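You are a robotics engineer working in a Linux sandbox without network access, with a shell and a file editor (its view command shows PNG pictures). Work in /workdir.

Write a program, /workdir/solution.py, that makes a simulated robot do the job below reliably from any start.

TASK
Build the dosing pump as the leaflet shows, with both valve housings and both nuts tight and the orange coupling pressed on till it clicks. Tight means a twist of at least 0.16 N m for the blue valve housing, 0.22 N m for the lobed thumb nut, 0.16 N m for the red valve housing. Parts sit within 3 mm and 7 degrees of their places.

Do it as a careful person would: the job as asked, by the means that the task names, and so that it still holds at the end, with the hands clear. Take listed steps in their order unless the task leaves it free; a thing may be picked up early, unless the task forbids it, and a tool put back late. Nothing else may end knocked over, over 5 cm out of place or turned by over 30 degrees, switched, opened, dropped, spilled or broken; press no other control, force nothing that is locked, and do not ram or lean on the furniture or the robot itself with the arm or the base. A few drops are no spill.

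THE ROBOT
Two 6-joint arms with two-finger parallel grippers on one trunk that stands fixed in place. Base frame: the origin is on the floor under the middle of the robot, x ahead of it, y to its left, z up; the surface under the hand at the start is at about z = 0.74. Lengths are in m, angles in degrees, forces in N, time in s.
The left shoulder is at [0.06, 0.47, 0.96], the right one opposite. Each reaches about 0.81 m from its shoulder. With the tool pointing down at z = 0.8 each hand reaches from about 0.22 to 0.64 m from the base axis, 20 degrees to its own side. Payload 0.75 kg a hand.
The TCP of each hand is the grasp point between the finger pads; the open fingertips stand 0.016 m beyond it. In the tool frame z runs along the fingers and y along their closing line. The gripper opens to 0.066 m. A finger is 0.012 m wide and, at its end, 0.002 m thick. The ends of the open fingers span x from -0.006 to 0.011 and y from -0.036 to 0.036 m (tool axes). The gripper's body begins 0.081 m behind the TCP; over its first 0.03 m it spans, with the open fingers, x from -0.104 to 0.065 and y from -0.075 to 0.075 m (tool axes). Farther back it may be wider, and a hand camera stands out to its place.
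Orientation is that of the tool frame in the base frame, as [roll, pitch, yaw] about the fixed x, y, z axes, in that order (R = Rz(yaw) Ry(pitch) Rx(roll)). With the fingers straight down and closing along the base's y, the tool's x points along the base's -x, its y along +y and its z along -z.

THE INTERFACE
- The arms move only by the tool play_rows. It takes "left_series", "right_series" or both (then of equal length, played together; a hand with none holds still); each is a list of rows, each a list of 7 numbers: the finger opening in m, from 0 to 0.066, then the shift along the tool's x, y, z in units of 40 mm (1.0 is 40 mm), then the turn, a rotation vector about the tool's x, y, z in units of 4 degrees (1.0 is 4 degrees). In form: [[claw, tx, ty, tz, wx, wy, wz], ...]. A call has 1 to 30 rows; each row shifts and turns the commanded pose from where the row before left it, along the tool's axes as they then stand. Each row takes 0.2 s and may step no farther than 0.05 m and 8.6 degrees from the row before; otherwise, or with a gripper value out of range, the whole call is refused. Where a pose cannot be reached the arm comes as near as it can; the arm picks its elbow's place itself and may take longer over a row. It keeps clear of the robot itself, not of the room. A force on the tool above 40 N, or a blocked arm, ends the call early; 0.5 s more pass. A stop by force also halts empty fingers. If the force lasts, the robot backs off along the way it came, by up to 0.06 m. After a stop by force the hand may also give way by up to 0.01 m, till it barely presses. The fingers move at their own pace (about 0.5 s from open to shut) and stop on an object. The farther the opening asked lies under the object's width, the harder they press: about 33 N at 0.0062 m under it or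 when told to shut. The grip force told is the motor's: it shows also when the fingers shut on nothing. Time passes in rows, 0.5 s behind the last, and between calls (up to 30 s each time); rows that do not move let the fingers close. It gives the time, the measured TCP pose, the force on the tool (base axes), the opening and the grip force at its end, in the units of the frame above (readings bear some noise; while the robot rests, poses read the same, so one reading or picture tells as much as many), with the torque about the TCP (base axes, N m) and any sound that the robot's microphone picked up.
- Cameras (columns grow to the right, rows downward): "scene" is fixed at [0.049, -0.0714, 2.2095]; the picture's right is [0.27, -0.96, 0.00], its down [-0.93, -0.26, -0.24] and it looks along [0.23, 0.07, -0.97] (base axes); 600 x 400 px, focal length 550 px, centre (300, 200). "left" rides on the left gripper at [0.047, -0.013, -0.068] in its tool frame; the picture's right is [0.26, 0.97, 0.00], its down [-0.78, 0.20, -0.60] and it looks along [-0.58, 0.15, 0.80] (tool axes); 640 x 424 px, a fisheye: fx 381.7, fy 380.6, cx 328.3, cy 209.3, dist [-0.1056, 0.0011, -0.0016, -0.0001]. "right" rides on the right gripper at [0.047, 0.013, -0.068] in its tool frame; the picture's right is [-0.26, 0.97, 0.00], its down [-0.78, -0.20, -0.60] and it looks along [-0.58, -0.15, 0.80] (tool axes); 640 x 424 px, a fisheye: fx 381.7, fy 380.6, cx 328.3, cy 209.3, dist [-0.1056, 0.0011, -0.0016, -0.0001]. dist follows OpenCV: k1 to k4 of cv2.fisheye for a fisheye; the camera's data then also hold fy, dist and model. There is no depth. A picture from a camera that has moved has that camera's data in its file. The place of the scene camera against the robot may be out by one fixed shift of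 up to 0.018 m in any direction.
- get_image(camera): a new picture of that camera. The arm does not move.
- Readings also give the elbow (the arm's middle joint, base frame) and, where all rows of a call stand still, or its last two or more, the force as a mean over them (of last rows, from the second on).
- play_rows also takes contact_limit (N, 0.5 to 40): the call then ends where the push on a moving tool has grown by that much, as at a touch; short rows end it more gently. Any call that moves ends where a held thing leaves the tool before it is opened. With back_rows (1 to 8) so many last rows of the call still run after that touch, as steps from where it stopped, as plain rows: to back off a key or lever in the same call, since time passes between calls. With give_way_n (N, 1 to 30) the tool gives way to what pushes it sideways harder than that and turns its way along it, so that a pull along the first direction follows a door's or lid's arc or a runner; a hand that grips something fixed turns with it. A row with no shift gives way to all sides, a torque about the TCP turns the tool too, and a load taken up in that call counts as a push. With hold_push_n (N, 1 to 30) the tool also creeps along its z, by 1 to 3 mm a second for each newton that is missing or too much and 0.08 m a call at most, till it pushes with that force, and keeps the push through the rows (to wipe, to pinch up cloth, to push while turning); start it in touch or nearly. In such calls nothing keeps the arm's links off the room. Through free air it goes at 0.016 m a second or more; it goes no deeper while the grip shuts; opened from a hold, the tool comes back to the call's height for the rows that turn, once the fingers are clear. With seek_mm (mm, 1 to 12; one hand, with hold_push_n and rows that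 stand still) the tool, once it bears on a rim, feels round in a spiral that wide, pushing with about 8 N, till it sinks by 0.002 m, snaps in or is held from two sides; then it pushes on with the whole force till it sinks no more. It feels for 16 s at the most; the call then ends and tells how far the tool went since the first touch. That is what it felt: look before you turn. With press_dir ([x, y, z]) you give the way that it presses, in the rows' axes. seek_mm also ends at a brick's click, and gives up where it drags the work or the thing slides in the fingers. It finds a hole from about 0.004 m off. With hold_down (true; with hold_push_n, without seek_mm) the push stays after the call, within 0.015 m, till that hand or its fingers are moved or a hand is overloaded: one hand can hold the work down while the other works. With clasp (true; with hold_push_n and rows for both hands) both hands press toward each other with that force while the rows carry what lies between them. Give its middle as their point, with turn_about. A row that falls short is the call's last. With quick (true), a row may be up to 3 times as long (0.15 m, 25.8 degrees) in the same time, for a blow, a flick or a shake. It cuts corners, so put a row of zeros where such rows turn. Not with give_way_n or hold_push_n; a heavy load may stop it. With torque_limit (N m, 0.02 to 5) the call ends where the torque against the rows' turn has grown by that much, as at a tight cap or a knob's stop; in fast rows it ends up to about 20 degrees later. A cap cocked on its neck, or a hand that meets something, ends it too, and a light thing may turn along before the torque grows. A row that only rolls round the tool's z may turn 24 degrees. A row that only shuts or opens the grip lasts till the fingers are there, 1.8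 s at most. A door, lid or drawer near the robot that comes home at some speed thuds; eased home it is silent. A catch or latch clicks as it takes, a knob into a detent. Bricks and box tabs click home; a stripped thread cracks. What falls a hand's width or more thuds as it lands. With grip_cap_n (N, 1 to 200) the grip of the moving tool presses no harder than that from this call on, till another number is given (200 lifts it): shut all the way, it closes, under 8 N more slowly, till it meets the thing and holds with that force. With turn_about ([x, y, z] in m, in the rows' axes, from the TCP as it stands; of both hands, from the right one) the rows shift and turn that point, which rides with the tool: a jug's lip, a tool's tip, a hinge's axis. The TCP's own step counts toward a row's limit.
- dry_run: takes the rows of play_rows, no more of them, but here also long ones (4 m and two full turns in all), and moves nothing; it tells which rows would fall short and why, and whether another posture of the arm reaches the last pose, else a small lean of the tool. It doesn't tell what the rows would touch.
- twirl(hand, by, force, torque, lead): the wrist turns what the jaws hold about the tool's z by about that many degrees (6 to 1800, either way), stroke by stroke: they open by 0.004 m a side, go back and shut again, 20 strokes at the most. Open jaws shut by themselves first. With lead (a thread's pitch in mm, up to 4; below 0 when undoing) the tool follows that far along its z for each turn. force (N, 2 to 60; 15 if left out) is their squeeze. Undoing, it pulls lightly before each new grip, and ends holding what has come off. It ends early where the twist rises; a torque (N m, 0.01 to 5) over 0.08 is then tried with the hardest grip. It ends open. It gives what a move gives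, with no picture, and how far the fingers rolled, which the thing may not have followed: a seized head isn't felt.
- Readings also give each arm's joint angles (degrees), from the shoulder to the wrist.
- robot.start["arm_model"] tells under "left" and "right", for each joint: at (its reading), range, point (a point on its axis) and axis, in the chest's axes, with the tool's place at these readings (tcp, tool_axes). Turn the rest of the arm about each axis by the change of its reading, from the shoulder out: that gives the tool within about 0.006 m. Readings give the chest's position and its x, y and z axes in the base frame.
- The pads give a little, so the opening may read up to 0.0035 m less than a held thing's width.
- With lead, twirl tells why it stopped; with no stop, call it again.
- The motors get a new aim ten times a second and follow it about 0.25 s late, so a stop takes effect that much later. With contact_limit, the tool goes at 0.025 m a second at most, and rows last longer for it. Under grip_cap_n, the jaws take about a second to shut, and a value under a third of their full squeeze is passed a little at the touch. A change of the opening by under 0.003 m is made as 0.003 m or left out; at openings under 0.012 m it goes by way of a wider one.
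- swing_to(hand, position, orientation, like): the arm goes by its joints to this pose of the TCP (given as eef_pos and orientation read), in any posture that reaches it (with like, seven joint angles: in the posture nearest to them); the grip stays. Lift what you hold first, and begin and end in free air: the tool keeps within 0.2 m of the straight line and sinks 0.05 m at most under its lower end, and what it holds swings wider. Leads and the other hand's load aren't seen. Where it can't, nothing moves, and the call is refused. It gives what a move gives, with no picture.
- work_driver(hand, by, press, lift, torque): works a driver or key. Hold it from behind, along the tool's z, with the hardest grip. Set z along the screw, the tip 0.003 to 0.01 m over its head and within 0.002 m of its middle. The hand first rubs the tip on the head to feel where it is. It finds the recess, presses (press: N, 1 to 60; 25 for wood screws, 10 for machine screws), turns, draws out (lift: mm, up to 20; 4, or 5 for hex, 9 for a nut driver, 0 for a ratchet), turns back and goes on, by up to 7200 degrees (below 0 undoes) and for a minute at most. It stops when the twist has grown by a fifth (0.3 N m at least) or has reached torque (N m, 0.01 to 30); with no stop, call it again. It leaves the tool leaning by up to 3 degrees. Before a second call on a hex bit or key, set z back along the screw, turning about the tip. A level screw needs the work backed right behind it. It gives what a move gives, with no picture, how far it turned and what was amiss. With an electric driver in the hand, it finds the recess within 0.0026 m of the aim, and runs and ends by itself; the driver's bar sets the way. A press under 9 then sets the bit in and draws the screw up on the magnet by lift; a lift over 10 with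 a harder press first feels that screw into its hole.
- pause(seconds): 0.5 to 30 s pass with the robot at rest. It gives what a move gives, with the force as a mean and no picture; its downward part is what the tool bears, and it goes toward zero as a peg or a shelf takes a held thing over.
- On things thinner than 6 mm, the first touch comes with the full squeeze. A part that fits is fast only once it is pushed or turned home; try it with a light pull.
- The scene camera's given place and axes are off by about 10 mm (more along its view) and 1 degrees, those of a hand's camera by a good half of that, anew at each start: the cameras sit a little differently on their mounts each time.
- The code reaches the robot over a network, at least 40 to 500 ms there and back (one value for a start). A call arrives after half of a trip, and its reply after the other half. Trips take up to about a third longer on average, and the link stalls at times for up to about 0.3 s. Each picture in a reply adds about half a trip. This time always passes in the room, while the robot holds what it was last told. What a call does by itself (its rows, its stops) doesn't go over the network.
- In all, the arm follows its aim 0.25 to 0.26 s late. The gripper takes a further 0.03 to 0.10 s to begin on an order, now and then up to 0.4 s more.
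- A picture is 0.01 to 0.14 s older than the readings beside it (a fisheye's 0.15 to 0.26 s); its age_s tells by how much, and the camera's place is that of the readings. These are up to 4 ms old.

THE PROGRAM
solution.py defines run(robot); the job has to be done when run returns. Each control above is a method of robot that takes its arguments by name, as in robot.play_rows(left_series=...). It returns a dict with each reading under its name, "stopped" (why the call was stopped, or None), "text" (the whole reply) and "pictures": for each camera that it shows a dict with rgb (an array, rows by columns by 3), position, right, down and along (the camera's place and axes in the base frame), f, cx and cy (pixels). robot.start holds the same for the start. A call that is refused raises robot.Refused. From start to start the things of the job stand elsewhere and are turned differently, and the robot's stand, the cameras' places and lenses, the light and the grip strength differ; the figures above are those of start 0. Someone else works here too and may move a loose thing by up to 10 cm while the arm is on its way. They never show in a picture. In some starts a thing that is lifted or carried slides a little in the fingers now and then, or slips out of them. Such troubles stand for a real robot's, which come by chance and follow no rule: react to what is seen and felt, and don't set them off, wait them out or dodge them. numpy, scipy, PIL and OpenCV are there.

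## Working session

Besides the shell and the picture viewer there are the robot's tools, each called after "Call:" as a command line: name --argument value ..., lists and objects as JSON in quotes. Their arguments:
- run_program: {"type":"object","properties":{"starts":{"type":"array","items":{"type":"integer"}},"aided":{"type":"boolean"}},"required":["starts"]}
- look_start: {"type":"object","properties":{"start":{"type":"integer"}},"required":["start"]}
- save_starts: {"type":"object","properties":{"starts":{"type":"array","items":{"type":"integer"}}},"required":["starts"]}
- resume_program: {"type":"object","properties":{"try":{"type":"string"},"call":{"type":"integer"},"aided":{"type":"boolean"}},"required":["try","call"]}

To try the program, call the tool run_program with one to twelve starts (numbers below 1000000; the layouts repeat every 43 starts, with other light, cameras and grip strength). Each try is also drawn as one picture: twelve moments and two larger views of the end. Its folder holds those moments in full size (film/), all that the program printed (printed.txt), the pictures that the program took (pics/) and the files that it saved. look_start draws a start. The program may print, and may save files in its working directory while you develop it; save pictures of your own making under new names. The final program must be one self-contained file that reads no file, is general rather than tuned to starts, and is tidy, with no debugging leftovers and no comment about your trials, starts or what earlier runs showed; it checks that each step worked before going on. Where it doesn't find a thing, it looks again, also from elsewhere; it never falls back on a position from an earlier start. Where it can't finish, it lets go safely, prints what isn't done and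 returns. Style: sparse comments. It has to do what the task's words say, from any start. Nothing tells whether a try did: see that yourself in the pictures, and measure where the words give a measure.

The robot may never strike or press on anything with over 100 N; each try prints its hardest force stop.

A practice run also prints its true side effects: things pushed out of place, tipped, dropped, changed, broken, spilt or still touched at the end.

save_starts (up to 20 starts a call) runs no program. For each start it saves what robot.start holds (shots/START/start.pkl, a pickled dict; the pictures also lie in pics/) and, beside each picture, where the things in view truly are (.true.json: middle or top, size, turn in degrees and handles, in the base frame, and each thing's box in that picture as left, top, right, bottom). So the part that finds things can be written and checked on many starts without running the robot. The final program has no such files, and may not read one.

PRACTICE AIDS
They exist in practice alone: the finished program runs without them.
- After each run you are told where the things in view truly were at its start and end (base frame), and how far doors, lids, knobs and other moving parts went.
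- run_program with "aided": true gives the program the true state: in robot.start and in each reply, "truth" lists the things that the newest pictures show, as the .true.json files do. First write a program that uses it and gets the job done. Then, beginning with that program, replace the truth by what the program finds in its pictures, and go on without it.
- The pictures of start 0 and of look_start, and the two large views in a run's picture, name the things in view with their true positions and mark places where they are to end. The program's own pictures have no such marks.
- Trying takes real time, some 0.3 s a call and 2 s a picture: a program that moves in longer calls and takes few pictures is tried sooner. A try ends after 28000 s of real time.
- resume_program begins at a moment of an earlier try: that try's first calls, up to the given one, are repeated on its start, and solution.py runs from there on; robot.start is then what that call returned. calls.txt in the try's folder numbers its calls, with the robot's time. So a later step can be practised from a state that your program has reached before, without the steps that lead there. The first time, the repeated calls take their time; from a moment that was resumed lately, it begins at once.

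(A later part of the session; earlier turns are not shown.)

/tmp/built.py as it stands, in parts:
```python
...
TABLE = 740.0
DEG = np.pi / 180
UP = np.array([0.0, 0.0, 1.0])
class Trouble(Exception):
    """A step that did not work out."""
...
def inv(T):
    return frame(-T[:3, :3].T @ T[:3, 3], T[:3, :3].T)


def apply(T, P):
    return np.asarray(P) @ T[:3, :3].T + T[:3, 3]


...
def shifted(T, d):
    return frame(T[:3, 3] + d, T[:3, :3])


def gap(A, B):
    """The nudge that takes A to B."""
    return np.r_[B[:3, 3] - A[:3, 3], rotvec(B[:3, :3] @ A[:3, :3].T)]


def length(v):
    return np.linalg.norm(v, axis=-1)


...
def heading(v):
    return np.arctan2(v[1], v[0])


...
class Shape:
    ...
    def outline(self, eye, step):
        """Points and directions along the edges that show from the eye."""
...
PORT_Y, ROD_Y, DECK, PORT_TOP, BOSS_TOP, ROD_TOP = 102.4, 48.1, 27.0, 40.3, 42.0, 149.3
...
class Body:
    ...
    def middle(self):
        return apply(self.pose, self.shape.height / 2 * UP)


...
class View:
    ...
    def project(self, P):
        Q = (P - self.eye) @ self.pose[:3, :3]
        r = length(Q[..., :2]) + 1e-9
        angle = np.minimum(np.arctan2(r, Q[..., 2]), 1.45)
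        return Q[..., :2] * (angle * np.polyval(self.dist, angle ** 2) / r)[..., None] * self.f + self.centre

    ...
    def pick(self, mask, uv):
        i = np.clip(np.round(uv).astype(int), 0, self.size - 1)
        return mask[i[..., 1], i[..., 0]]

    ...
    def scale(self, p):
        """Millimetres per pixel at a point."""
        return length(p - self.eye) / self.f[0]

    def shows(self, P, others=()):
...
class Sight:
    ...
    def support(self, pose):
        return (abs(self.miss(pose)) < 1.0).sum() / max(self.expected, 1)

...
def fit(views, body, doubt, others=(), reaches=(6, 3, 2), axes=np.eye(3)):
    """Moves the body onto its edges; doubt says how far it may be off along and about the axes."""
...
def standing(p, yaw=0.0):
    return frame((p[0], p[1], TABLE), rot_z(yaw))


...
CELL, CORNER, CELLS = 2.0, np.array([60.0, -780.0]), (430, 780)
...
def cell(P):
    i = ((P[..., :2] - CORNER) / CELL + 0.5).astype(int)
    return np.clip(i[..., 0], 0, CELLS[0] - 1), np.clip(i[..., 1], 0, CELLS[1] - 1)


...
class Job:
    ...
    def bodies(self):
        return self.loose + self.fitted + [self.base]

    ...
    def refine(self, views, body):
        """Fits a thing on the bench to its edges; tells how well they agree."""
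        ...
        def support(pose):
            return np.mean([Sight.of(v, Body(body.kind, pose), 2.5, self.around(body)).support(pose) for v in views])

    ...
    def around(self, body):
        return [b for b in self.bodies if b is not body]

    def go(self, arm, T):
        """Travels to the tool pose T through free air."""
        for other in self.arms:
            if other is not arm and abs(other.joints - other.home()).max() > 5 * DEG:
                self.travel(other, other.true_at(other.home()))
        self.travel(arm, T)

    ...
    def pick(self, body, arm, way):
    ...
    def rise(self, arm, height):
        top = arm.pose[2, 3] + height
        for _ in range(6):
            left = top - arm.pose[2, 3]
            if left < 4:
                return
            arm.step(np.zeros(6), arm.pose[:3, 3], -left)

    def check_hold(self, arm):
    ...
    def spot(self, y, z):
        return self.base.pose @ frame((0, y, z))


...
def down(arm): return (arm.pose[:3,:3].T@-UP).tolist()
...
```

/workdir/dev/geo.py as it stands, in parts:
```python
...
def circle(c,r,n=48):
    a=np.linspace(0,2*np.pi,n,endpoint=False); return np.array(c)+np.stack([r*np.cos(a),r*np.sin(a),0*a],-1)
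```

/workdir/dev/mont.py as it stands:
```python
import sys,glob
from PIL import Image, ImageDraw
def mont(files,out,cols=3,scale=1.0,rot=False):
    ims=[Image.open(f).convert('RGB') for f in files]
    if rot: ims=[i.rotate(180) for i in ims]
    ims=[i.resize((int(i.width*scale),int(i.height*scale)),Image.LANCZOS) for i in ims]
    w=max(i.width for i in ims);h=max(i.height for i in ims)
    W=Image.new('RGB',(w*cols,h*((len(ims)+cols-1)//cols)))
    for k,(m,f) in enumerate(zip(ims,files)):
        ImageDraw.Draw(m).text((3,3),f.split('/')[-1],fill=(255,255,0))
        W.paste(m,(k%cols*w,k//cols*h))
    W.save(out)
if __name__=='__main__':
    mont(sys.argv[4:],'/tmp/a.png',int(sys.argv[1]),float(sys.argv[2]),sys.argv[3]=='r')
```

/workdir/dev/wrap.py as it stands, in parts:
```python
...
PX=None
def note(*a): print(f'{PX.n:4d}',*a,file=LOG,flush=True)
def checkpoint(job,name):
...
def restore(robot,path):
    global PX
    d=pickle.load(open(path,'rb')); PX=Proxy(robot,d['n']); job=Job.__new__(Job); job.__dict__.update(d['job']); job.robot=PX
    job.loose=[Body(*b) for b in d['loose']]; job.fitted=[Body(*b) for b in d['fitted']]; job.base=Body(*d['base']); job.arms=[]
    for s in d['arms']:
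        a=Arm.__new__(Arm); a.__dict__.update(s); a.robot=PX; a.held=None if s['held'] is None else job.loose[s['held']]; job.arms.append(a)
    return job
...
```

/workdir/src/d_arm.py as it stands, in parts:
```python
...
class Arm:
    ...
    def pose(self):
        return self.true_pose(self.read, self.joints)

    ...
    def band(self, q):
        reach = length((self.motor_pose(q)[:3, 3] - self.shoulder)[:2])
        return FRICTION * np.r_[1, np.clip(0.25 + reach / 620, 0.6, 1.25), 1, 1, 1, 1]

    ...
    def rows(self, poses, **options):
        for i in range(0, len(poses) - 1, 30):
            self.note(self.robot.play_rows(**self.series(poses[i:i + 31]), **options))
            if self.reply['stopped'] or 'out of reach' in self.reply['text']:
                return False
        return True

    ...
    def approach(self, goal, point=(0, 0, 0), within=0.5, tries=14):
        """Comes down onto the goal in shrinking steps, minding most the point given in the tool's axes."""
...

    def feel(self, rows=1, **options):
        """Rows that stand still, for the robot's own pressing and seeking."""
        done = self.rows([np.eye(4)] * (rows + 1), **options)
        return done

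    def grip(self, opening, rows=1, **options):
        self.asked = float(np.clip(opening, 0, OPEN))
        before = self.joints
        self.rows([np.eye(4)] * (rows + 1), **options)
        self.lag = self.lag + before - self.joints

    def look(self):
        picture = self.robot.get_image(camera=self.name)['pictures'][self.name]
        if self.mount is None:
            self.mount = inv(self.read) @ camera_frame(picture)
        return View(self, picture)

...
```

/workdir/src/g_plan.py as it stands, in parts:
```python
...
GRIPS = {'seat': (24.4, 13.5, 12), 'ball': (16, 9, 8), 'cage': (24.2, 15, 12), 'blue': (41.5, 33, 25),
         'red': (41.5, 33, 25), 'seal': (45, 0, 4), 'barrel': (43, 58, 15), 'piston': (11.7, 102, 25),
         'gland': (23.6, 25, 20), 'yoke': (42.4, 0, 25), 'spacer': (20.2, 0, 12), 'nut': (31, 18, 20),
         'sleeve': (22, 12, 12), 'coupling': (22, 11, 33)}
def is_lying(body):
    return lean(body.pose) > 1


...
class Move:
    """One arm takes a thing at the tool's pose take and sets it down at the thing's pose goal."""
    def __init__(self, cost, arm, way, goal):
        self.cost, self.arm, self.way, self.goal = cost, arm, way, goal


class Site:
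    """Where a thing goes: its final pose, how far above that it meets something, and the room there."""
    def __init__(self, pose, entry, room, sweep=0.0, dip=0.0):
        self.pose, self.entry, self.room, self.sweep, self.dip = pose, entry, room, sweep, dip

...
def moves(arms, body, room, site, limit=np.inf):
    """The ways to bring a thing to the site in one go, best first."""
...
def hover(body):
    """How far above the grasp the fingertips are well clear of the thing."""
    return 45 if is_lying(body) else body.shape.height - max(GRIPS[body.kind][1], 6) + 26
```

```bash
cd /workdir && cat src/g_plan.py src/h_job.py dev/wrap.py dev/exp4.py dev/m.py dev/build.sh dev/fake.py
```

```text
# ---------------------------------------------------------------- planning

PAD = np.array([4.5, 0, 12])
TILTS = np.array([0, 8, 15, 22, 29, 36, 43]) * DEG
AZIMUTHS = np.arange(-180, 180, 12) * DEG
# kind: width where it is gripped, height of the pads above its foot, squeeze in N
GRIPS = {'seat': (24.4, 13.5, 12), 'ball': (16, 9, 8), 'cage': (24.2, 15, 12), 'blue': (41.5, 33, 25),
         'red': (41.5, 33, 25), 'seal': (45, 0, 4), 'barrel': (43, 58, 15), 'piston': (11.7, 102, 25),
         'gland': (23.6, 25, 20), 'yoke': (42.4, 0, 25), 'spacer': (20.2, 0, 12), 'nut': (31, 18, 20),
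         'sleeve': (22, 12, 12), 'coupling': (22, 11, 33)}


def is_lying(body):
    return lean(body.pose) > 1


def grasp_pose(body, azimuth, tilt):
    """The tool's pose with its pads on the thing's axis."""
    axes, height = pointing(azimuth, tilt), GRIPS[body.kind][1]
    p = apply(body.pose, height * UP)
    tip = max((axes @ (PAD - corner))[2] for corner in ((10, 0, 16), (-1, 0, 16)))
    p[2] = max(p[2] - 3 * is_lying(body), TABLE + 2 + tip)
    return frame(p - axes @ PAD, axes)


def grasps(body):
    """Ways to take the thing, in groups that hold it alike."""
    if body.kind == 'yoke' or is_lying(body):
        along = heading(body.pose[:, 2 if is_lying(body) else 1])
        tilts = np.r_[TILTS, -TILTS[1:], 50 * DEG, -50 * DEG] if is_lying(body) else np.r_[TILTS, -TILTS[1:4]]
        return [[(along + turn, tilt)] for turn in (0, np.pi) for tilt in tilts]
    if body.kind == 'nut':
        around = heading(body.pose[:, 0]) + np.arange(18, 360, 36) * DEG
        return [[(a, tilt) for a in around] for tilt in TILTS]
    return [[(a, tilt) for a in AZIMUTHS] for tilt in TILTS]


def pose_cost(arm, T, room, points, rise):
    """How awkward it is to come down onto T from so far above."""
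    low, high = arm.solve(T), arm.solve(shifted(T, rise * UP))
    if low is None or high is None:
        return np.inf
    kept = room.clearance(T, points)
    if kept < 3:
        return np.inf
    both = np.array([low, high]) / DEG
    tight = (np.maximum(45 - both[:, 2].min(), 0) / 12) ** 2 + (np.maximum(28 - both[:, 4].min(), 0) / 9) ** 2
    tight += (np.maximum(both[:, 4].max() - 108, 0) / 9) ** 2 + (np.maximum(abs(both[0, 5]) - 130, 0) / 25) ** 2
    return 22 / kept + tight + (abs(both[:, 3]).max() / 55) ** 2 + abs(both[0, 5]) / 250


class Move:
    """One arm takes a thing at the tool's pose take and sets it down at the thing's pose goal."""

    def __init__(self, cost, arm, way, goal):
        self.cost, self.arm, self.way, self.goal = cost, arm, way, goal


class Site:
    """Where a thing goes: its final pose, how far above that it meets something, and the room there."""

    def __init__(self, pose, entry, room, sweep=0.0, dip=0.0):
        self.pose, self.entry, self.room, self.sweep, self.dip = pose, entry, room, sweep, dip

    def costs(self, arm, kind, grasp, spins):
        """The cost of each way round of setting down a thing that sits in the tool at grasp."""
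        points = hand_points(GRIPS[kind][0] + 8)
        goals = [self.pose @ frame(R=rot_z(spin)) for spin in spins]
        costs = np.array([pose_cost(arm, shifted(goal, self.dip * UP) @ inv(grasp), self.room, points,
                                    self.entry - self.dip + 22) for goal in goals])
        reach = int(round(self.sweep / abs(AZIMUTHS[1] - AZIMUTHS[0]) / 2))
        return goals, np.max([np.roll(costs, k) for k in range(-reach, reach + 1)], 0)


def moves(arms, body, room, site, limit=np.inf):
    """The ways to bring a thing to the site in one go, best first."""
    found, points = [], hand_points(min(GRIPS[body.kind][0] + 20, OPEN))
    spins = (0, np.pi) if body.kind == 'yoke' else AZIMUTHS
    for arm in arms:
        for group in grasps(body):
            costs = [pose_cost(arm, grasp_pose(body, *way), room, points, hover(body)) for way in group]
            way = group[np.argmin(costs)]
            if min(costs) < limit:
                goals, there = site.costs(arm, body.kind, inv(grasp_pose(body, *way)) @ body.pose, spins)
                cost = min(costs) + 1.5 * there.min() + (way[1] / (28 * DEG)) ** 2
                if cost < limit:
                    found.append(Move(cost, arm, way, goals[there.argmin()]))
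    return sorted(found, key=lambda move: move.cost)


def hover(body):
    """How far above the grasp the fingertips are well clear of the thing."""
    return 45 if is_lying(body) else body.shape.height - max(GRIPS[body.kind][1], 6) + 26


# ---------------------------------------------------------------- the job

def note(*a):
    pass


class Job:
    def __init__(self, robot):
        self.robot = robot
        self.arms = [Arm(robot, name) for name in ('left', 'right')]
        self.loose, self.fitted, self.base = [], [], None
        self.ground = np.full(CELLS, TABLE, np.float32)

    @property
    def bodies(self):
        return self.loose + self.fitted + [self.base]

    def room(self, *without):
        return Room(self.ground, [b for b in self.bodies if b not in without])

    def survey(self):
        views = []
        for arm in self.arms:
            arm.drive([arm.home()])
        for arm in self.arms:
            for T in arm.survey_poses():
                arm.drive([arm.solve(T)], rest=3)
                views.append(arm.look())
            arm.drive([arm.home()])
        adjust(self.arms, landmarks(views), (40, 20, 10, 6, 4, 2, 1.5))
        for arm in self.arms:
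            arm.calibrated = True
        for reaches in ((6, 4), (3, 2)):
            for view in views:
                view.settle()
            found = search(views, list(STOCK))
            for reach in reaches:
                groups = [(b, [Sight.of(v, b, reach, found) for v in views if v.within(v.project(b.middle), -60)])
                          for b in found if b.kind not in ('red', 'ball', 'nut')]
                adjust(self.arms, [(b, [s for s in sights if len(s.P) > 8]) for b, sights in groups], (reach, reach / 2))
        self.mat = bare_mat(views)
        self.ground = clutter(self.mat, found)
        self.base = next(b for b in found if b.kind == 'base')
        self.loose = [b for b in found if b is not self.base]
        for body in self.loose:
            self.refine(views, body)

    def refine(self, views, body):
        """Fits a thing on the bench to its edges; tells how well they agree."""
        views = sorted(views, key=lambda view: -Patch(view, body).weight)[:4]

        def support(pose):
            return np.mean([Sight.of(v, Body(body.kind, pose), 2.5, self.around(body)).support(pose) for v in views])

        if body.kind == 'nut':
            body.pose = max((body.pose @ frame(R=rot_z(a * DEG)) for a in range(0, 72, 6)), key=support)
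        if is_lying(body):
            def barb(pose):
                p = apply(pose, np.linspace(54, 66, 7)[:, None] * UP)
                return np.mean([1 - v.pick(v.colour['mat'], v.project(p)).mean() for v in views])
            other = lying(body.kind, apply(body.pose, 25 * UP), heading(-body.pose[:, 2]))
            body.pose = max((body.pose, other), key=barb)
        doubt = FLAT * [0.4, 0.4, 1, 1, 1, 1 if body.kind in ('nut', 'yoke', 'red') else 1e-3]
        fit(views, body, doubt, self.around(body), (8, 4, 2.5))
        return support(body.pose)

    def around(self, body):
        return [b for b in self.bodies if b is not body]

    def go(self, arm, T):
        """Travels to the tool pose T through free air."""
        for other in self.arms:
            if other is not arm and abs(other.joints - other.home()).max() > 5 * DEG:
                self.travel(other, other.true_at(other.home()))
        self.travel(arm, T)

    def travel(self, arm, T):
        points = hand_points(arm.opening)
        if arm.held:
            points = np.vstack([points, apply(arm.grasp, arm.held.shape.corners)])
        if not arm.drive(self.room(arm.held).route(arm, T, points), rest=1):
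            raise Trouble('the arm was stopped on its way')

    def pick(self, body, arm, way):
        width, _, squeeze = GRIPS[body.kind]
        arm.asked = min(width + 20, OPEN)
        self.go(arm, shifted(grasp_pose(body, *way), hover(body) * UP))
        for within in (1.0, 0.8):
            view, was = arm.look(), body.pose
            support = self.refine([view], body)
            note('  look', body.kind, 'support %.2f' % support, 'patch %.2f' % Patch(view, body).score, gap(was, body.pose)[:2].round(1))
            T = grasp_pose(body, *way)
            arm.approach(T, PAD, within)
            note('  approach', len(arm.trace), arm.trace[-1]); arm.trace = []
        arm.grip(0, grip_cap_n=squeeze)
        view, was = arm.look(), body.pose
        support = self.refine([view], body)
        arm.held, arm.grasp = body, inv(view.tool) @ body.pose
        note('  shut %.1f' % arm.opening, arm.reply[arm.name + '_gripper_force'], 'support %.2f' % support, gap(was, body.pose)[:2].round(1), apply(arm.grasp, [0, 0, GRIPS[body.kind][1]]).round(1))
        self.rise(arm, 25)
        self.check_hold(arm)

    def rise(self, arm, height):
        top = arm.pose[2, 3] + height
        for _ in range(6):
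            left = top - arm.pose[2, 3]
            if left < 4:
                return
            arm.step(np.zeros(6), arm.pose[:3, 3], -left)

    def check_hold(self, arm):
        view, body = arm.look(), arm.held
        body.pose = view.tool @ arm.grasp
        before = Sight.of(view, body, 2.5).support(body.pose)
        probe = Body(body.kind, body.pose)
        sight = fit([view], probe, np.array([2, 0.5, 2, 0.01, 0.08, 0.01]), (), (8, 4, 2.5), view.tool[:3, :3])[0]
        d = gap(arm.grasp, inv(view.tool) @ probe.pose)
        note('  hold %.1f' % arm.opening, 'support %.2f -> %.2f' % (before, sight.support(probe.pose)), d[:3].round(1), (d[3:] / DEG).round(1))
        return view

    def spot(self, y, z):
        return self.base.pose @ frame((0, y, z))


import pickle,os,json,time
np.set_printoptions(precision=2,suppress=True,linewidth=200)
LOG=open('log.txt','w')
class Proxy:
    def __init__(s,r,n=0): s.r=r; s.n=n; s.start=r.start; s.Refused=r.Refused; s.t=0; s.truth=None
    def __getattr__(s,k):
        f=getattr(s.r,k)
        def g(**kw):
            s.n+=1; out=f(**kw); s.t=out.get('t',s.t); s.truth=out.get('truth',s.truth)
            if k!='dry_run':
                odd=[l[:230] for l in out['text'].split('\n') if l and not l.startswith(('left_','right_','t:','chest','truth','left joints','right joints','stops so far')) and k!='get_image']
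                if odd: note('    >>',k,{a:b for a,b in kw.items() if 'series' not in a},' | '.join(odd))
            return out
        return g
PX=None
def note(*a): print(f'{PX.n:4d}',*a,file=LOG,flush=True)
def checkpoint(job,name):
    job.robot=None
    for a in job.arms: a.robot=None; a.reply={k:v for k,v in a.reply.items() if k!='pictures'}
    st=lambda b:(b.kind,b.pose)
    pickle.dump(dict(n=PX.n,job={k:v for k,v in job.__dict__.items() if k not in('arms','loose','fitted','base')},loose=[st(b) for b in job.loose],fitted=[st(b) for b in job.fitted],base=st(job.base),
        arms=[{**a.__dict__,'held':job.loose.index(a.held) if a.held else None} for a in job.arms]),open(f'ck_{name}.pkl','wb'))
    job.robot=PX
    for a in job.arms: a.robot=PX
    note('CHECKPOINT',name,'t',PX.t)
def restore(robot,path):
    global PX
    d=pickle.load(open(path,'rb')); PX=Proxy(robot,d['n']); job=Job.__new__(Job); job.__dict__.update(d['job']); job.robot=PX
    job.loose=[Body(*b) for b in d['loose']]; job.fitted=[Body(*b) for b in d['fitted']]; job.base=Body(*d['base']); job.arms=[]
    for s in d['arms']:
        a=Arm.__new__(Arm); a.__dict__.update(s); a.robot=PX; a.held=None if s['held'] is None else job.loose[s['held']]; job.arms.append(a)
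    return job
def fresh(robot):
    global PX
    PX=Proxy(robot); return Job(PX)
def down(arm): return (arm.pose[:3,:3].T@-UP).tolist()
def where(job,arm,goal):
    g=gap(goal,arm.pose@arm.grasp); return f'off {g[:3].round(1)} tilt {(g[3:]/DEG).round(1)} F {arm.force} t {PX.t}'
def bring(job,kind,pose,entry,dip=0,sweep=0):
    site=Site(pose,entry,job.room(),sweep,dip); best=[]
    for b in job.loose:
        if b.kind==kind: best+=[(m.cost,b,m) for m in moves(job.arms,b,job.room(b),site)[:1]]
    c,b,m=min(best,key=lambda x:x[0]); arm=m.arm
    note('MOVE',kind,arm.name,'cost %.1f'%c,np.array(m.way)/DEG,'at',b.middle.round())
    job.pick(b,arm,m.way)
    job.go(arm,shifted(m.goal,(entry+18)*UP)@inv(arm.grasp))
    view=job.check_hold(arm); base=Body('base',job.base.pose)
    s=fit([view],base,np.array([1.5,1.5,.5,.002,.002,.005]),job.bodies[:-1],(6,3,2))[0]
    goal=base.pose@inv(job.base.pose)@m.goal
    note('  base support %.2f n %d'%(s.support(base.pose),len(s.P)),gap(m.goal,goal)[:3].round(1))
    cv2.imwrite(f'o_{PX.n}_{kind}.png',draw(view,job.bodies[:-1]+[base])[::-1,::-1,::-1])
    ok=arm.approach(shifted(goal,(entry+2.5)*UP)@inv(arm.grasp),arm.grasp[:3,3],0.45)
    note('  approach',ok,len(arm.trace),where(job,arm,goal)); arm.trace=[]
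    return b,arm,goal
def release(job,arm,b,goal):
    arm.grip(GRIPS[b.kind][0]+8); note('  opened',where(job,arm,goal)); arm.held=None
    job.loose.remove(b); b.pose=goal; job.fitted.append(b)
    job.rise(arm,30); view=arm.look(); p=Body(b.kind,b.pose)
    s=fit([view],p,np.array([.5,.5,5,.002,.002,.002]),job.around(b),(10,5,2.5))[0]
    note('  result support %.2f'%s.support(p.pose),gap(goal,p.pose)[:3].round(1))
    cv2.imwrite(f'o_{PX.n}_{b.kind}.png',draw(view,job.bodies)[::-1,::-1,::-1])
def draw(view,bodies):
    im=view.rgb.copy()
    for b in bodies:
        P,_=b.shape.outline(apply(inv(b.pose),view.eye),5*view.scale(b.middle)); P=apply(b.pose,P); P=P[view.shows(P,[x for x in bodies if x is not b])]
        for u in view.project(P): cv2.circle(im,tuple(np.int32(np.round(u))),0,(255,0,255),-1)
    return im
def run(robot):
    job=restore(robot,'/workdir/runs/014_start0/ck_seat1.pkl'); arm=job.arms[0]; b=arm.held
    goal=job.spot(PORT_Y,DECK); goal=frame(goal[:3,3]+[-.2,.3,.9],(arm.pose@arm.grasp)[:3,:3]); note(where(job,arm,goal))
    arm.feel(3,hold_push_n=5,seek_mm=3,press_dir=down(arm)); note('  seek',where(job,arm,goal))
    v=job.check_hold(arm); cv2.imwrite('o_a.png',draw(v,job.bodies)[::-1,::-1,::-1])
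    arm.feel(5,hold_push_n=8,press_dir=down(arm)); note('  push',where(job,arm,goal))
    release(job,arm,b,goal)
#!/bin/bash
# usage: build.sh [extra files...]
cd /workdir; cat src/*.py "$@" > /tmp/built.py && python3 -m py_compile /tmp/built.py && cp /tmp/built.py solution.py && cat src/*.py > dev/sol.py
import sys,pickle,time; sys.path.insert(0,'/workdir/dev')
from sol import *
np.set_printoptions(precision=2,suppress=True,linewidth=200)
class Fake:
    def __init__(s,start): s.start=start
NAMES={'valve seat':'seat','valve ball':'ball','ball cage':'cage','brass spacer':'spacer','barrel seal':'seal','pump barrel':'barrel','pump piston':'piston','rod gland':'gland','pump yoke':'yoke','stroke sleeve':'sleeve','blue valve housing':'blue','red valve housing':'red','lobed thumb nut':'nut'}
def load(path):
    s,rec=pickle.load(open(path,'rb')); r=Fake(s); arms={n:Arm(r,n) for n in ('left','right')}; views=[]; truth={}
    for n,reply,pic,tr in rec:
        a=arms[n]; a.note(reply)
        if a.mount is None: a.mount=inv(a.read)@camera_frame(pic)
        views.append(View(a,pic))
        for t in tr or []: truth[tuple(t['centre'])]=(NAMES.get(t['name'],t['name']),np.array(t['centre'])*1000,t)
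    return list(arms.values()),views,list(truth.values())
def draw(view,bodies,up=1,box=None,hid=False):
    im=view.rgb.copy()
    if hid: im[view.hidden]=im[view.hidden]//2+np.uint8([60,0,60])
    o=np.zeros(2)
    if box is not None: im=im[box[1]:box[3],box[0]:box[2]]; o=np.array(box[:2])
    im=cv2.resize(im,None,fx=up,fy=up,interpolation=cv2.INTER_CUBIC)
    for b in bodies:
        P,_=b.shape.outline(apply(inv(b.pose),view.eye),3*view.scale(b.middle)); P=apply(b.pose,P); P=P[view.shows(P,[x for x in bodies if x is not b])]
        for u in (view.project(P)-o+0.5)*up-0.5: cv2.circle(im,tuple(np.int32(np.round(u))),1 if up>1 else 0,(255,0,255),-1)
    return im
def save(ims,cols,path='/tmp/a.png',flip=True,scale=1):
    h=max(i.shape[0] for i in ims); w=max(i.shape[1] for i in ims); W=np.zeros((h*((len(ims)+cols-1)//cols),w*cols,3),np.uint8)
    for k,i in enumerate(ims): W[k//cols*h:k//cols*h+i.shape[0],k%cols*w:k%cols*w+i.shape[1]]=i[::-1,::-1] if flip else i
    cv2.imwrite(path,cv2.resize(W,None,fx=scale,fy=scale,interpolation=cv2.INTER_AREA)[...,::-1])
```

View /workdir/start0/pics/000_scene.png

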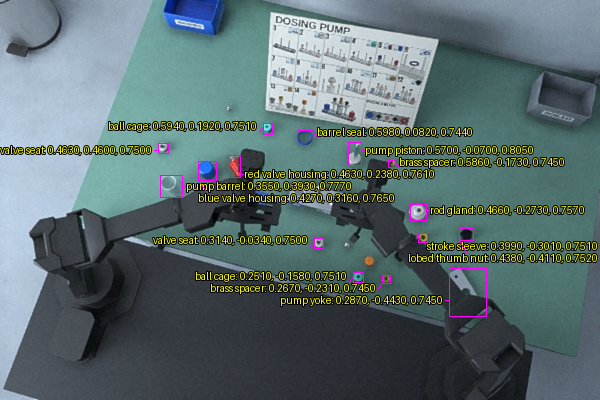

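```bash
cd /workdir && cut -c1-420 runs/014_start0/log.txt | tail -22; echo; cut -c1-520 runs/015_start0/log.txt; ls runs/015_start0; tail -5 runs/015_start0/calls.txt | cut -c1-250
```

```text
  40 CHECKPOINT survey t 77.7
  40 MOVE seat left cost 4.3 [-60.  15.] at [312. -37. 750.]
  43   look seat support 0.55 patch 0.92 [1.1 0.2]
  49   approach 7 [ 0.8  0.1  0.5 -0.2 -0.1  0.1]
  50   look seat support 0.67 patch 0.93 [-0.1  0.4]
  50   approach 1 [ 0.7  0.4  0.5 -0.2 -0.1  0.1]
  52   shut 23.3 9.8 support 0.70 [ 0.7 -0.1] [ 2.9  0.9 11.4]
  55   hold 23.3 support 0.64 -> 0.62 [ 0.2 -0.2  0. ] [ 0.8  1.6 -0.2]
  58   hold 23.3 support 0.61 -> 0.64 [-0.  -0.1  0.1] [ 0.2 -0.1 -0. ]
  58   base support 0.66 n 865 [-0.2  0.3  0.9]
  66   approach True 9 off [-0.1  0.6 14.9] tilt [0.1 0.1 0.1] F [-1.7  2.3  1.2] t 122.8
  66 CHECKPOINT seat1 t 122.8
  67   push off [ 1.3 -0.6 11.2] tilt [-0.2 -0.3  0.1] F [-3.3  4.7 10.8] t 124.7
  68   push off [ 0.7 -0.1 10.9] tilt [ 0.  -0.2  0.1] F [-0.7 -0.1  1.1] t 126.5
  69   opened off [-0.1 -0.8 10.8] tilt [-0.2 -0.   0.2] F [-1.1  1.4  1.7] t 127.7
  72   result support 0.37 [0.6 0.3 0.3]

  66 off [-0.   0.6 14.8] tilt [0. 0. 0.] F [-1.7  2.3  1.2] t 0
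  67     >> play_rows {'hold_push_n': 5, 'seek_mm': 3, 'press_dir': [0.24437779230014497, 0.0037648290608508083, 0.9696727905291815]} the left tool went since the first touch: [-0.0003, 0.0012, -0.0052] | stopped in row 3 (left hand): it sank and bears again, or is held from two sides; the commanded pose is now the measured one
  67   seek off [0.7 0.7 5.8] tilt [-0.4 -0.6 -0. ] F [ 1.6 -1.8  0.8] t 127.5
  68   hold 23.3 support 0.51 -> 0.58 [ 1.6  0.  -1.8] [-0.1  1.6  0. ]
  69   push off [ 2.  -0.1  6.1] tilt [-0.7 -0.8 -0.1] F [-6.9  7.6 17.2] t 129.9
  70   opened off [ 2.2 -3.4  6.2] tilt [-1.4 -1.2 -0.1] F [-3.3  2.1  9.2] t 131.2
  73   result support 0.46 [0.2 0.1 0.9]
calls.txt
film
film.png
log.txt
o_73_seat.png
o_a.png
pics
printed.txt
solution.py
69 129.9 s play_rows
70 131.2 s play_rows
71 132.6 s play_rows
72 134.0 s play_rows
73 134.3 s get_image
```

```bash
cd /workdir && python3 - <<'E'
import re
s=open('src/d_arm.py').read()
old=s[s.index("    def feel(self"):s.index("    def grip(self")]
new='''    def down(self):
        return (self.pose[:3, :3].T @ -UP).tolist()

    def press(self, force, rows=3, **options):
        """Lets the robot push straight down by feel."""
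        before = self.joints
        self.rows([np.eye(4)] * (rows + 1), hold_push_n=force, press_dir=self.down(), **options)
        moved = self.joints - before
        self.lag = np.where(abs(moved) > 0.1 * DEG, np.sign(moved) * self.band(before), self.lag)
        if 'now the measured one' in self.reply['text']:
            self.lag = np.zeros(6)

'''
s=s.replace(old,new)
open('src/d_arm.py','w').write(s)

s=open('src/g_plan.py').read()
s=s.replace('''    def __init__(self, cost, arm, way, goal):
        self.cost, self.arm, self.way, self.goal = cost, arm, way, goal
''','''    def __init__(self, cost, body, arm, way, goal):
        self.cost, self.body, self.arm, self.way, self.goal = cost, body, arm, way, goal
''').replace("Move(cost, arm, way, goals","Move(cost, body, arm, way, goals")
s+='''def free_spots(room, body, toward):
    """Open places on the bench that suit both the arm near the thing and the way on toward a point."""
    space = cv2.distanceTransform(np.uint8(room.maps[0] < TABLE + 1), cv2.DIST_L2, 5) * CELL - body.shape.radius
    P = np.mgrid[230:640:8, -420:421:8].reshape(2, -1).T.astype(float)
    P = P[space[cell(P)] > 16]
    cost = 60 / np.minimum(space[cell(P)], 60) + length(P - toward[:2]) / 400
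    for p in (body.middle, toward):
        cost += (np.maximum(length(P - [60, np.copysign(470, p[1])]) - 470, 0) / 70) ** 2
    spots = []
    for p in P[np.argsort(cost)]:
        if all(length(p - other) > 60 for other in spots):
            spots.append(p)
            yield p


'''
open('src/g_plan.py','w').write(s)
E
cat > dev/exp5.py <<'E'
def where(job,arm,goal):
    g=gap(goal,arm.pose@arm.grasp); return f'off {g[:3].round(1)} tilt {(g[3:]/DEG).round(1)} F {arm.force} M {arm.reply[arm.name+"_moment"]} t {PX.t}'
def draw(view,bodies):
    im=view.rgb.copy()
    for b in bodies:
        P,_=b.shape.outline(apply(inv(b.pose),view.eye),5*view.scale(b.middle)); P=apply(b.pose,P); P=P[view.shows(P,[x for x in bodies if x is not b])]
        for u in view.project(P): cv2.circle(im,tuple(np.int32(np.round(u))),0,(255,0,255),-1)
    return im
def snap(name,view,bodies): cv2.imwrite(f'o_{PX.n:03d}_{name}.png',draw(view,bodies)[::-1,::-1,::-1])
def fetch(job,kind,site):
    for _ in range(3):
        stock=[b for b in job.loose if b.kind==kind]
        direct=sorted((m for b in stock if not is_lying(b) for m in moves(job.arms,b,job.room(b),site)[:1]),key=lambda m:m.cost)
        best=(direct[0].cost if direct else np.inf,None)
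        if best[0]>14:
            for b in stock:
                room=job.room(b)
                for _,p in zip(range(4),free_spots(room,b,site.pose[:3,3])):
                    second=moves(job.arms,Body(kind,standing(p)),room,site)[:1]
                    first=second and moves(job.arms,b,room,Site(standing(p),0,room))[:1]
                    if first and 5+0.5*first[0].cost+second[0].cost<best[0]: best=(5+0.5*first[0].cost+second[0].cost,first[0])
        if not np.isfinite(best[0]): raise Trouble('no way')
        m=best[1] or direct[0]
        note('MOVE' if best[1] is None else 'RELAY',kind,m.arm.name,'cost %.1f'%best[0],np.array(m.way)/DEG,'at',m.body.middle.round(),'to',m.goal[:3,3].round())
        job.pick(m.body,m.arm,m.way)
        if best[1] is None: return m
        arm,b=m.arm,m.body
        job.go(arm,shifted(m.goal,25*UP)@inv(arm.grasp)); job.check_hold(arm)
        ok=arm.approach(shifted(m.goal,1.0*UP)@inv(arm.grasp),arm.grasp[:3,3],2.5); note('  approach',ok,len(arm.trace),where(job,arm,m.goal)); arm.trace=[]
        arm.press(1,1); note('  touch',where(job,arm,m.goal))
        p=(arm.pose@arm.grasp)[:3,3]; arm.grip(GRIPS[kind][0]+14); arm.held=None; b.pose=standing(p,heading(m.goal[:,0]))
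        job.rise(arm,hover(b)); view=arm.look(); was=b.pose; note('  set down support %.2f'%job.refine([view],b),gap(was,b.pose)[:2].round(1)); snap('relay',view,job.bodies)
def locate(job,view):
    base=Body('base',job.base.pose)
    s=fit([view],base,np.array([1.5,1.5,.5,.002,.002,.005]),job.bodies[:-1],(6,3,2))[0]
    note('  base support %.2f n %d'%(s.support(base.pose),len(s.P)),gap(job.base.pose,base.pose)[:3].round(1))
    return base.pose@inv(job.base.pose)
def bring(job,kind,y,home,entry,clear,sweep=0):
    m=fetch(job,kind,Site(job.spot(y,home),clear-home,job.room(),sweep)); arm,b=m.arm,m.body
    job.go(arm,shifted(m.goal,(clear-home+18)*UP)@inv(arm.grasp))
    view=job.check_hold(arm); goal=locate(job,view)@m.goal; snap(kind,view,job.bodies)
    for z in sorted({clear,entry})[::-1]:
        ok=arm.approach(shifted(goal,(z-home+2.5)*UP)@inv(arm.grasp),arm.grasp[:3,3],0.45 if z==entry else 0.8)
        note('  approach',ok,len(arm.trace),where(job,arm,goal)); arm.trace=[]
    job.goal,job.nominal=goal,m.goal
    return b,arm,goal
def release(job,arm,b,goal):
    arm.grip(GRIPS[b.kind][0]+8); note('  opened',where(job,arm,goal)); arm.held=None
    job.loose.remove(b); b.pose=job.nominal; job.fitted.append(b)
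    job.rise(arm,hover(b)); inspect(job,arm,b)
def inspect(job,arm,b):
    view=arm.look(); D=locate(job,view); p=Body(b.kind,D@b.pose)
    s=fit([view],p,np.array([.5,.5,5,.002,.002,.002]),job.around(b),(10,5,2.5))[0]
    note('  result support %.2f'%s.support(p.pose),gap(D@b.pose,p.pose)[:3].round(1))
    snap(b.kind,view,job.bodies)
def simple(job,kind,y,home,entry,clear,seek=3,force=4):
    b,arm,goal=bring(job,kind,y,home,entry,clear)
    if seek: arm.press(force,seek_mm=seek)
    else: arm.press(1,1)
    note('  seek',where(job,arm,goal)); v=job.check_hold(arm); snap('in',v,job.bodies)
    release(job,arm,b,goal)
E
cat > dev/m.py <<'E'
def run(robot):
    job=restore(robot,'/workdir/runs/014_start0/ck_survey.pkl')
    for y in (PORT_Y,-PORT_Y): simple(job,'seat',y,33,40.3,40.3)
    checkpoint(job,'seats')
    for y in (PORT_Y,-PORT_Y): simple(job,'ball',y,51,51,54,seek=0)
    checkpoint(job,'balls')
    for y in (PORT_Y,-PORT_Y): simple(job,'cage',y,49,53.5,67)
    checkpoint(job,'cages')
E
dev/build.sh dev/wrap.py dev/exp5.py dev/m.py
```

```text
(no output)
```

Call:
resume_program --try "014_start0" --call 40 --aided true

```text
start 0: the program ran to its end; ended at 453 s after 266 calls; force stops 0; side effects: none; picture: runs/016_start0/film.png
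truly, at the start (base frame, m): valve seat middle [0.314, -0.034, 0.75], turned -112.0 degrees; ball cage middle [0.251, -0.158, 0.751], turned 132.0 degrees; brass spacer middle [0.586, -0.173, 0.745], turned 118.0 degrees; valve seat middle [0.463, 0.46, 0.75], turned 104.0 degrees; valve ball middle [0.328, -0.109, 0.748], turned 100.0 degrees; ball cage middle [0.594, 0.192, 0.751], turned -46.0 degrees; brass spacer middle [0.267, -0.231, 0.745], turned -31.0 degrees; barrel seal middle [0.598, 0.082, 0.744], turned -136.0 degrees; pump barrel middle [0.355, 0.393, 0.777], turned -92.0 degrees; pump piston middle [0.57, -0.07, 0.805], turned 78.0 degrees; rod gland middle [0.466, -0.273, 0.757], turned 128.0 degrees; pump yoke middle [0.287, -0.443, 0.745], turned 44.0 degrees; stroke sleeve middle [0.399, -0.301, 0.751], turned 3.0 degrees; blue valve housing middle [0.427, 0.316, 0.765], turned 36.0 degrees; lobed thumb nut middle [0.438, -0.411, 0.752], turned 111.0 degrees; red valve housing middle [0.463, 0.238, 0.761], turned 49.0 degrees
truly, at the end (base frame, m): valve seat middle [0.43, 0.048, 0.783], turned -93.0 degrees; valve ball middle [0.43, 0.048, 0.796], turned -78.0 degrees; ball cage middle [0.418, -0.155, 0.789], turned 23.0 degrees; brass spacer middle [0.586, -0.173, 0.745], turned 118.0 degrees; valve seat middle [0.32, -0.066, 0.75], turned 48.0 degrees; valve ball middle [0.42, -0.155, 0.781], turned 126.0 degrees; ball cage middle [0.43, 0.048, 0.801], turned -48.0 degrees; brass spacer middle [0.267, -0.231, 0.745], turned -31.0 degrees; barrel seal middle [0.598, 0.082, 0.744], turned -136.0 degrees; pump barrel middle [0.355, 0.393, 0.777], turned -92.0 degrees; pump piston middle [0.57, -0.07, 0.805], turned 78.0 degrees; rod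 gland middle [0.466, -0.273, 0.757], turned 128.0 degrees; pump yoke middle [0.287, -0.443, 0.745], turned 44.0 degrees; stroke sleeve middle [0.399, -0.301, 0.751], turned 3.0 degrees; blue valve housing middle [0.427, 0.316, 0.765], turned 36.0 degrees; lobed thumb nut middle [0.438, -0.411, 0.752], turned 111.0 degrees
```

```bash
cd /workdir && sed -e 's/.press_dir.: \[[^]]*\]//' -e 's/the commanded pose is now the measured one/REBASED/' runs/016_start0/log.txt | cut -c1-260; ls runs/016_start0
```

```text
  40 MOVE seat left cost 4.3 [-60.  15.] at [312. -37. 750.] to [429.  49. 773.]
  43   look seat support 0.49 patch 0.92 [0.9 0.3]
  50   approach 8 [ 0.4 -0.1  0.6  0.1 -0.1  0.1]
  51   look seat support 0.71 patch 0.93 [0.6 0.7]
  54   approach 4 [ 0.4  0.5  1.7  0.2  0.  -0. ]
  56   shut 23.3 10.0 support 0.58 [1.3 0.3] [ 4.4  0.6 10.3]
  59   hold 23.3 support 0.64 -> 0.66 [ 0.3  0.  -0.7] [ 0.2  0.1 -0. ]
  62   hold 23.3 support 0.59 -> 0.61 [ 0.3  0.1 -0.7] [ 0.  -0.5  0. ]
  62   base support 0.68 n 906 [-0.4  0.6  0.8]
  72   approach True 11 off [-0.2  0.6  8.6] tilt [ 0.3  0.1 -0.1] F [-2.1  3.  -0.4] M [-0.06, -0.13, -0.05] t 115.6
  73     >> play_rows {'hold_push_n': 4, , 'seek_mm': 3} the left tool went since the first touch: [-0.0003, 0.0008, -0.0034] | stopped in row 3 (left hand): it sank and bears again, or is held from two sides; REBASED
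  73   seek off [-0.2  0.4  1.5] tilt [-0.2  0.8 -0.1] F [-0.7  1.1 -1.3] M [-0.03, -0.11, -0.02] t 125.9
  74   hold 23.3 support 0.53 -> 0.60 [ 1.7  0.2 -2.5] [-0.2  0.3  0.1]
  75   opened off [-0.8  1.2  2. ] tilt [-0.   1.  -0.1] F [-3.3  4.  -0.4] M [-0.12, -0.11, 0.01] t 127.5
  78   base support 0.67 n 833 [-0.3  0.3  1.1]
  78   result support 0.59 [ 0.3 -0.2  0.2]
  78 RELAY seat left cost 10.9 [0. 0.] at [465. 458. 750.] to [310.  -4. 740.]
  81   look seat support 0.57 patch 0.85 [0.3 0.3]
  88   approach 8 [ 0.8  0.3 -0.1  0.1  0.   0.1]
  89   look seat support 0.52 patch 0.84 [ 0.2 -0. ]
  92   approach 4 [ 0.4 -0.   0.1 -0.   0.3  0.1]
  94   shut 23.1 9.6 support 0.56 [-0.3  0.4] [ 6.1  0.6 11.2]
  97   hold 23.1 support 0.54 -> 0.61 [ 0.8 -0.3 -2.4] [-0.1 -0.3  0. ]
 100   hold 23.1 support 0.65 -> 0.67 [-0.2  0.1  1. ] [-0.2  1.3  0. ]
 104   approach True 5 off [ 1.1 -0.4  1.1] tilt [ 0.  -0.2  0.1] F [-2.1  2.9  1.5] M [-0.03, -0.03, 0.01] t 163.7
 105   touch off [ 1.1 -0.2  0.3] tilt [ 0.  -0.2  0.1] F [-2.4  4.9  1.4] M [-0.05, -0.08, 0.02] t 164.7
 109   set down support 0.69 [ 0.2 -1.2]
 109 MOVE seat right cost 4.3 [60. 15.] at [311.  -5. 750.] to [ 428. -156.  773.]
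 114   look seat support 0.00 patch 0.00 [0. 0.]
 120   approach 7 [-0.6  0.3 -0.1 -0.1  0.5 -0. ]
 121   look seat support 0.00 patch 0.00 [0. 0.]
 121   approach 1 [-0.6  0.3 -0.1 -0.1  0.5 -0. ]
 123   shut 0.0 6.1 support 0.08 [2.6 3.6] [ 0.2 -0.8 12.9]
 126   hold 0.0 support 0.08 -> 0.08 [-0.1  0.3  0.3] [ 0.1  1.4 -0. ]
 129   hold 0.0 support 0.17 -> 0.32 [-1.   0.2 -0.3] [ 0.2 -2.2 -0. ]
 129   base support 0.76 n 1167 [-0.2  0.5  1. ]
 135   approach True 7 off [ 0.1  0.1 10.4] tilt [0.1 0.  0.2] F [ 0.1 -0.3  3.5] M [-0.06, 0.15, 0.01] t 206.9
 136     >> play_rows {'hold_push_n': 4, , 'seek_mm': 3} the right tool went since the first touch: [0.0054, -0.0043, 0.0]
 136   seek off [ 5.8 -2.4 -7.6] tilt [ 0.2 -0.3 -0.5] F [6.4 2.8 6.5] M [-0.14, 0.03, 0.06] t 225.6
 137   hold 0.0 support 0.43 -> 0.46 [ 0.8  0.3 -2.2] [ 0.3 -0.4 -0.1]
 138   opened off [ 4.4  1.4 -5.6] tilt [ 0.5 -0.4 -0.1] F [-0.3  1.2  3.5] M [-0.03, 0.38, 0.07] t 232.7
 141   base support 0.22 n 318 [-1.  -0.7  0.2]
 141   result support 0.20 [-0.1  0.5 -1.5]
 141 CHECKPOINT seats t 235.4
 141 MOVE ball left cost 3.5 [-12.  15.] at [624. 312. 748.] to [429.  49. 791.]
 146   look ball support 0.75 patch 0.51 [1.2 0.2]
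 152   approach 7 [ 0.4 -0.3  0.4  0.1 -0.4 -0. ]
 153   look ball support 0.87 patch 0.51 [ 0.5 -0.3]
 154   approach 2 [ 0.1 -0.5  1.3  0.2 -0.2 -0.1]
 156   shut 14.7 8.3 support 0.88 [0.5 1.4] [ 4.1  0.7 10.9]
 159   hold 14.7 support 0.18 -> 0.85 [-0.3 -0.  -0.6] [-0.   0.1  0. ]
 162   hold 14.7 support 0.41 -> 0.71 [-0.3 -0.2 -0.4] [-0.   0.2  0. ]
 162   base support 0.31 n 366 [-2.3  0.8  0.5]
 166   approach True 5 off [0.4 0.8 6.2] tilt [ 0.4  0.4 -0.2] F [-2.5  2.5  1.7] M [0.17, 0.03, -0.04] t 267.5
 174   approach True 9 off [0.7 0.2 2.8] tilt [ 0.5  0.1 -0.2] F [ 0.5 -0.6  1.7] M [0.06, 0.13, 0.0] t 275.6
 175   seek off [0.5 0.3 2.6] tilt [ 0.6  0.1 -0.2] F [0.3 0.5 1.4] M [0.06, 0.1, -0.02] t 276.7
 176   hold 14.7 support 0.29 -> 0.82 [-0.6 -0.1  0.1] [-0.   0.4  0. ]
 177   opened off [0.3 0.3 2.3] tilt [ 0.6  0.1 -0.2] F [ 0.2 -0.1  0.8] M [0.05, 0.05, -0.02] t 278.2
 180   base support 0.32 n 370 [-2.4  1.2  0.3]
 180   result support 0.60 [ 0.1  0.4 -2.5]
 180 MOVE ball right cost 3.7 [36. 15.] at [ 324. -112.  748.] to [ 428. -156.  791.]
 185   look ball support 0.65 patch 0.53 [2.1 0.4]
 191   approach 7 [ 0.4  0.1  0.4  0.  -0.3  0.5]
 192   look ball support 0.73 patch 0.51 [-0.2 -0. ]
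 192   approach 1 [ 0.2  0.1  0.4  0.  -0.3  0.5]
 194   shut 14.9 6.8 support 0.67 [0.2 0.7] [ 4.2  0.2 11.8]
 197   hold 14.9 support 0.12 -> 0.84 [-1.  -0.4  0.8] [-0.1  1.9  0. ]
 200   hold 14.9 support 0.21 -> 0.71 [-0.6 -0.   0.3] [-0.   0.4  0. ]
 200   base support 0.34 n 570 [-1.3 -0.9 -0.6]
 206   approach True 7 off [0.1 0.4 5.7] tilt [ 0.3 -0.  -0.3] F [0.5 0.7 1.8] M [-0.09, 0.07, 0.07] t 314.4
 217   approach True 12 off [-0.   0.1  1.7] tilt [-0.   0.  -0.1] F [ 2.1  0.9 -1.5] M [-0.07, 0.1, -0.01] t 325.7
 218   seek off [0.1 0.9 2.2] tilt [ 0.2 -0.  -0. ] F [ 2.1  3.1 -2.2] M [-0.11, 0.09, -0.02] t 326.7
 219   hold 14.9 support 0.24 -> 0.76 [-0.3  0.  -0.6] [ 0.   0.1 -0. ]
 220   opened off [0.3 0.8 2.6] tilt [ 0.1 -0.1 -0.1] F [ 0.9  0.9 -2.2] M [-0.02, 0.12, 0.04] t 328.3
 223   base support 0.35 n 550 [-1.2 -1.  -0.3]
 223   result support 0.14 [-0.2  0.3  1.4]
 223 CHECKPOINT balls t 330.7
 223 MOVE cage left cost 8.2 [-48.  15.] at [594. 189. 752.] to [429.  49. 789.]
 228   look cage support 0.73 patch 0.96 [0.3 0.2]
 235   approach 8 [-0.5  0.5  1.1 -0.  -0.2  0. ]
 236   look cage support 0.71 patch 0.95 [0.2 0.1]
 236   approach 1 [-0.2  0.6  1.1 -0.  -0.2  0. ]
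 238   shut 23.3 10.1 support 0.62 [0.1 0.6] [3.8 0.4 9.5]
 241   hold 23.3 support 0.49 -> 0.79 [ 0.1 -0.  -0.6] [ 0.2  0.7 -0.1]
 244   hold 23.3 support 0.47 -> 0.73 [ 0.1 -0.  -0.6] [-0.2  0.9  0.1]
 244   base support 0.30 n 476 [-1.7 -0.2  0.6]
 255   approach True 12 off [ 0.8 -0.2 20.6] tilt [ 0.1 -0.  -0.4] F [-4.7  4.7  1.3] M [0.03, -0.04, 0.0] t 370.0
 262   approach True 8 off [-0.3 -0.1  7. ] tilt [ 0.2 -0.  -0. ] F [-3.9  4.9  1.2] M [0.08, 0.09, 0.0] t 377.2
 263     >> play_rows {'hold_push_n': 4, , 'seek_mm': 3} the left tool went since the first touch: [-0.0045, 0.0029, -0.0002] | stopped in row 3 (left hand): it sank and bears again, or is held from two sides; REBASED
 263   seek off [-3.  -0.7  0.3] tilt [-1.2 -1.5 -0.2] F [-3.5  4.  -0.3] M [-0.05, -0.09, -0.03] t 390.8
 264   hold 22.7 support 0.24 -> 0.75 [-0.4 -0.  -1.1] [ 0.1 -1.2 -0. ]
 265   opened off [-2.9 -0.3  1.3] tilt [-0.9 -1.3 -0.2] F [-4.8  4.2 -0.5] M [-0.08, -0.08, 0.0] t 392.4
 268   base support 0.32 n 435 [-1.8  0.4  0.8]
 268   result support 0.76 [-0.5 -3.   2.1]
 268 MOVE cage right cost 8.4 [-180.    0.] at [ 249. -160.  752.] to [ 428. -156.  789.]
 273   look cage support 0.65 patch 0.89 [-0.4 -0.7]
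 279   approach 7 [-0.   0.8  0.1 -0.2  0.1 -0.1]
 280   look cage support 0.43 patch 0.91 [0.1 0.5]
 282   approach 3 [ 0.1  0.8  0.2 -0.3  0.1 -0.1]
 284   shut 23.5 10.1 support 0.55 [ 0.3 -0.6] [ 6.9  0.3 11.9]
 287   hold 23.5 support 0.44 -> 0.81 [ 0.7 -0.1 -0.4] [ 0.1  3.  -0. ]
 290   hold 23.5 support 0.51 -> 0.66 [ 0.5  0.2 -0.6] [0.1 1.6 0. ]
 290   base support 0.10 n 86 [-1.3  0.8  0.1]
 294   approach True 5 off [ 0.1 -0.1 20.4] tilt [ 0.1 -0.1 -0. ] F [-1.8 -1.3  1.7] M [0.08, -0.07, 0.01] t 432.2
 300   approach True 7 off [ 0.  -0.2  6.9] tilt [ 0.  -0.1 -0.1] F [1.2 2.1 1.2] M [-0.09, 0.11, 0.0] t 438.4
 301     >> play_rows {'hold_push_n': 4, , 'seek_mm': 3} the right tool went since the first touch: [-0.0023, -0.0016, -0.0066] | stopped in row 3 (right hand): it sank and bears again, or is held from two sides; REBASED
 301   seek off [-0.7 -0.9 -7.5] tilt [ 0.5 -0.4  0.7] F [0.7 1.1 6.1] M [-0.04, 0.16, -0.03] t 447.9
 302   hold 23.5 support 0.14 -> 0.51 [ 3.7  1.  -3.2] [-0.1  3.7  0.1]
 303   opened off [-0.4 -1.  -7.4] tilt [ 0.4 -0.5  0.8] F [0.8 1.4 0.5] M [-0.02, 0.08, 0.0] t 449.5
 306   base support 0.12 n 105 [-0.2 -1.4  0.1]
 306   result support 0.07 [-0.4  0.7 -1.4]
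 306 CHECKPOINT cages t 452.1
calls.txt
ck_balls.pkl
ck_cages.pkl
ck_seats.pkl
film
film.png
log.txt
o_062_seat.png
o_074_in.png
o_078_seat.png
o_109_relay.png
o_129_seat.png
o_137_in.png
o_141_seat.png
o_162_ball.png
o_176_in.png
o_180_ball.png
o_200_ball.png
o_219_in.png
o_223_ball.png
o_244_cage.png
o_264_in.png
o_268_cage.png
o_290_cage.png
o_302_in.png
o_306_cage.png
pics
printed.txt
solution.py
```

```bash
cd /workdir/runs/016_start0 && python3 ../../dev/mont.py 3 0.8 n o_109_relay.png o_129_seat.png o_141_seat.png o_180_ball.png o_264_in.png o_306_cage.png
```

```text
(no output)
```

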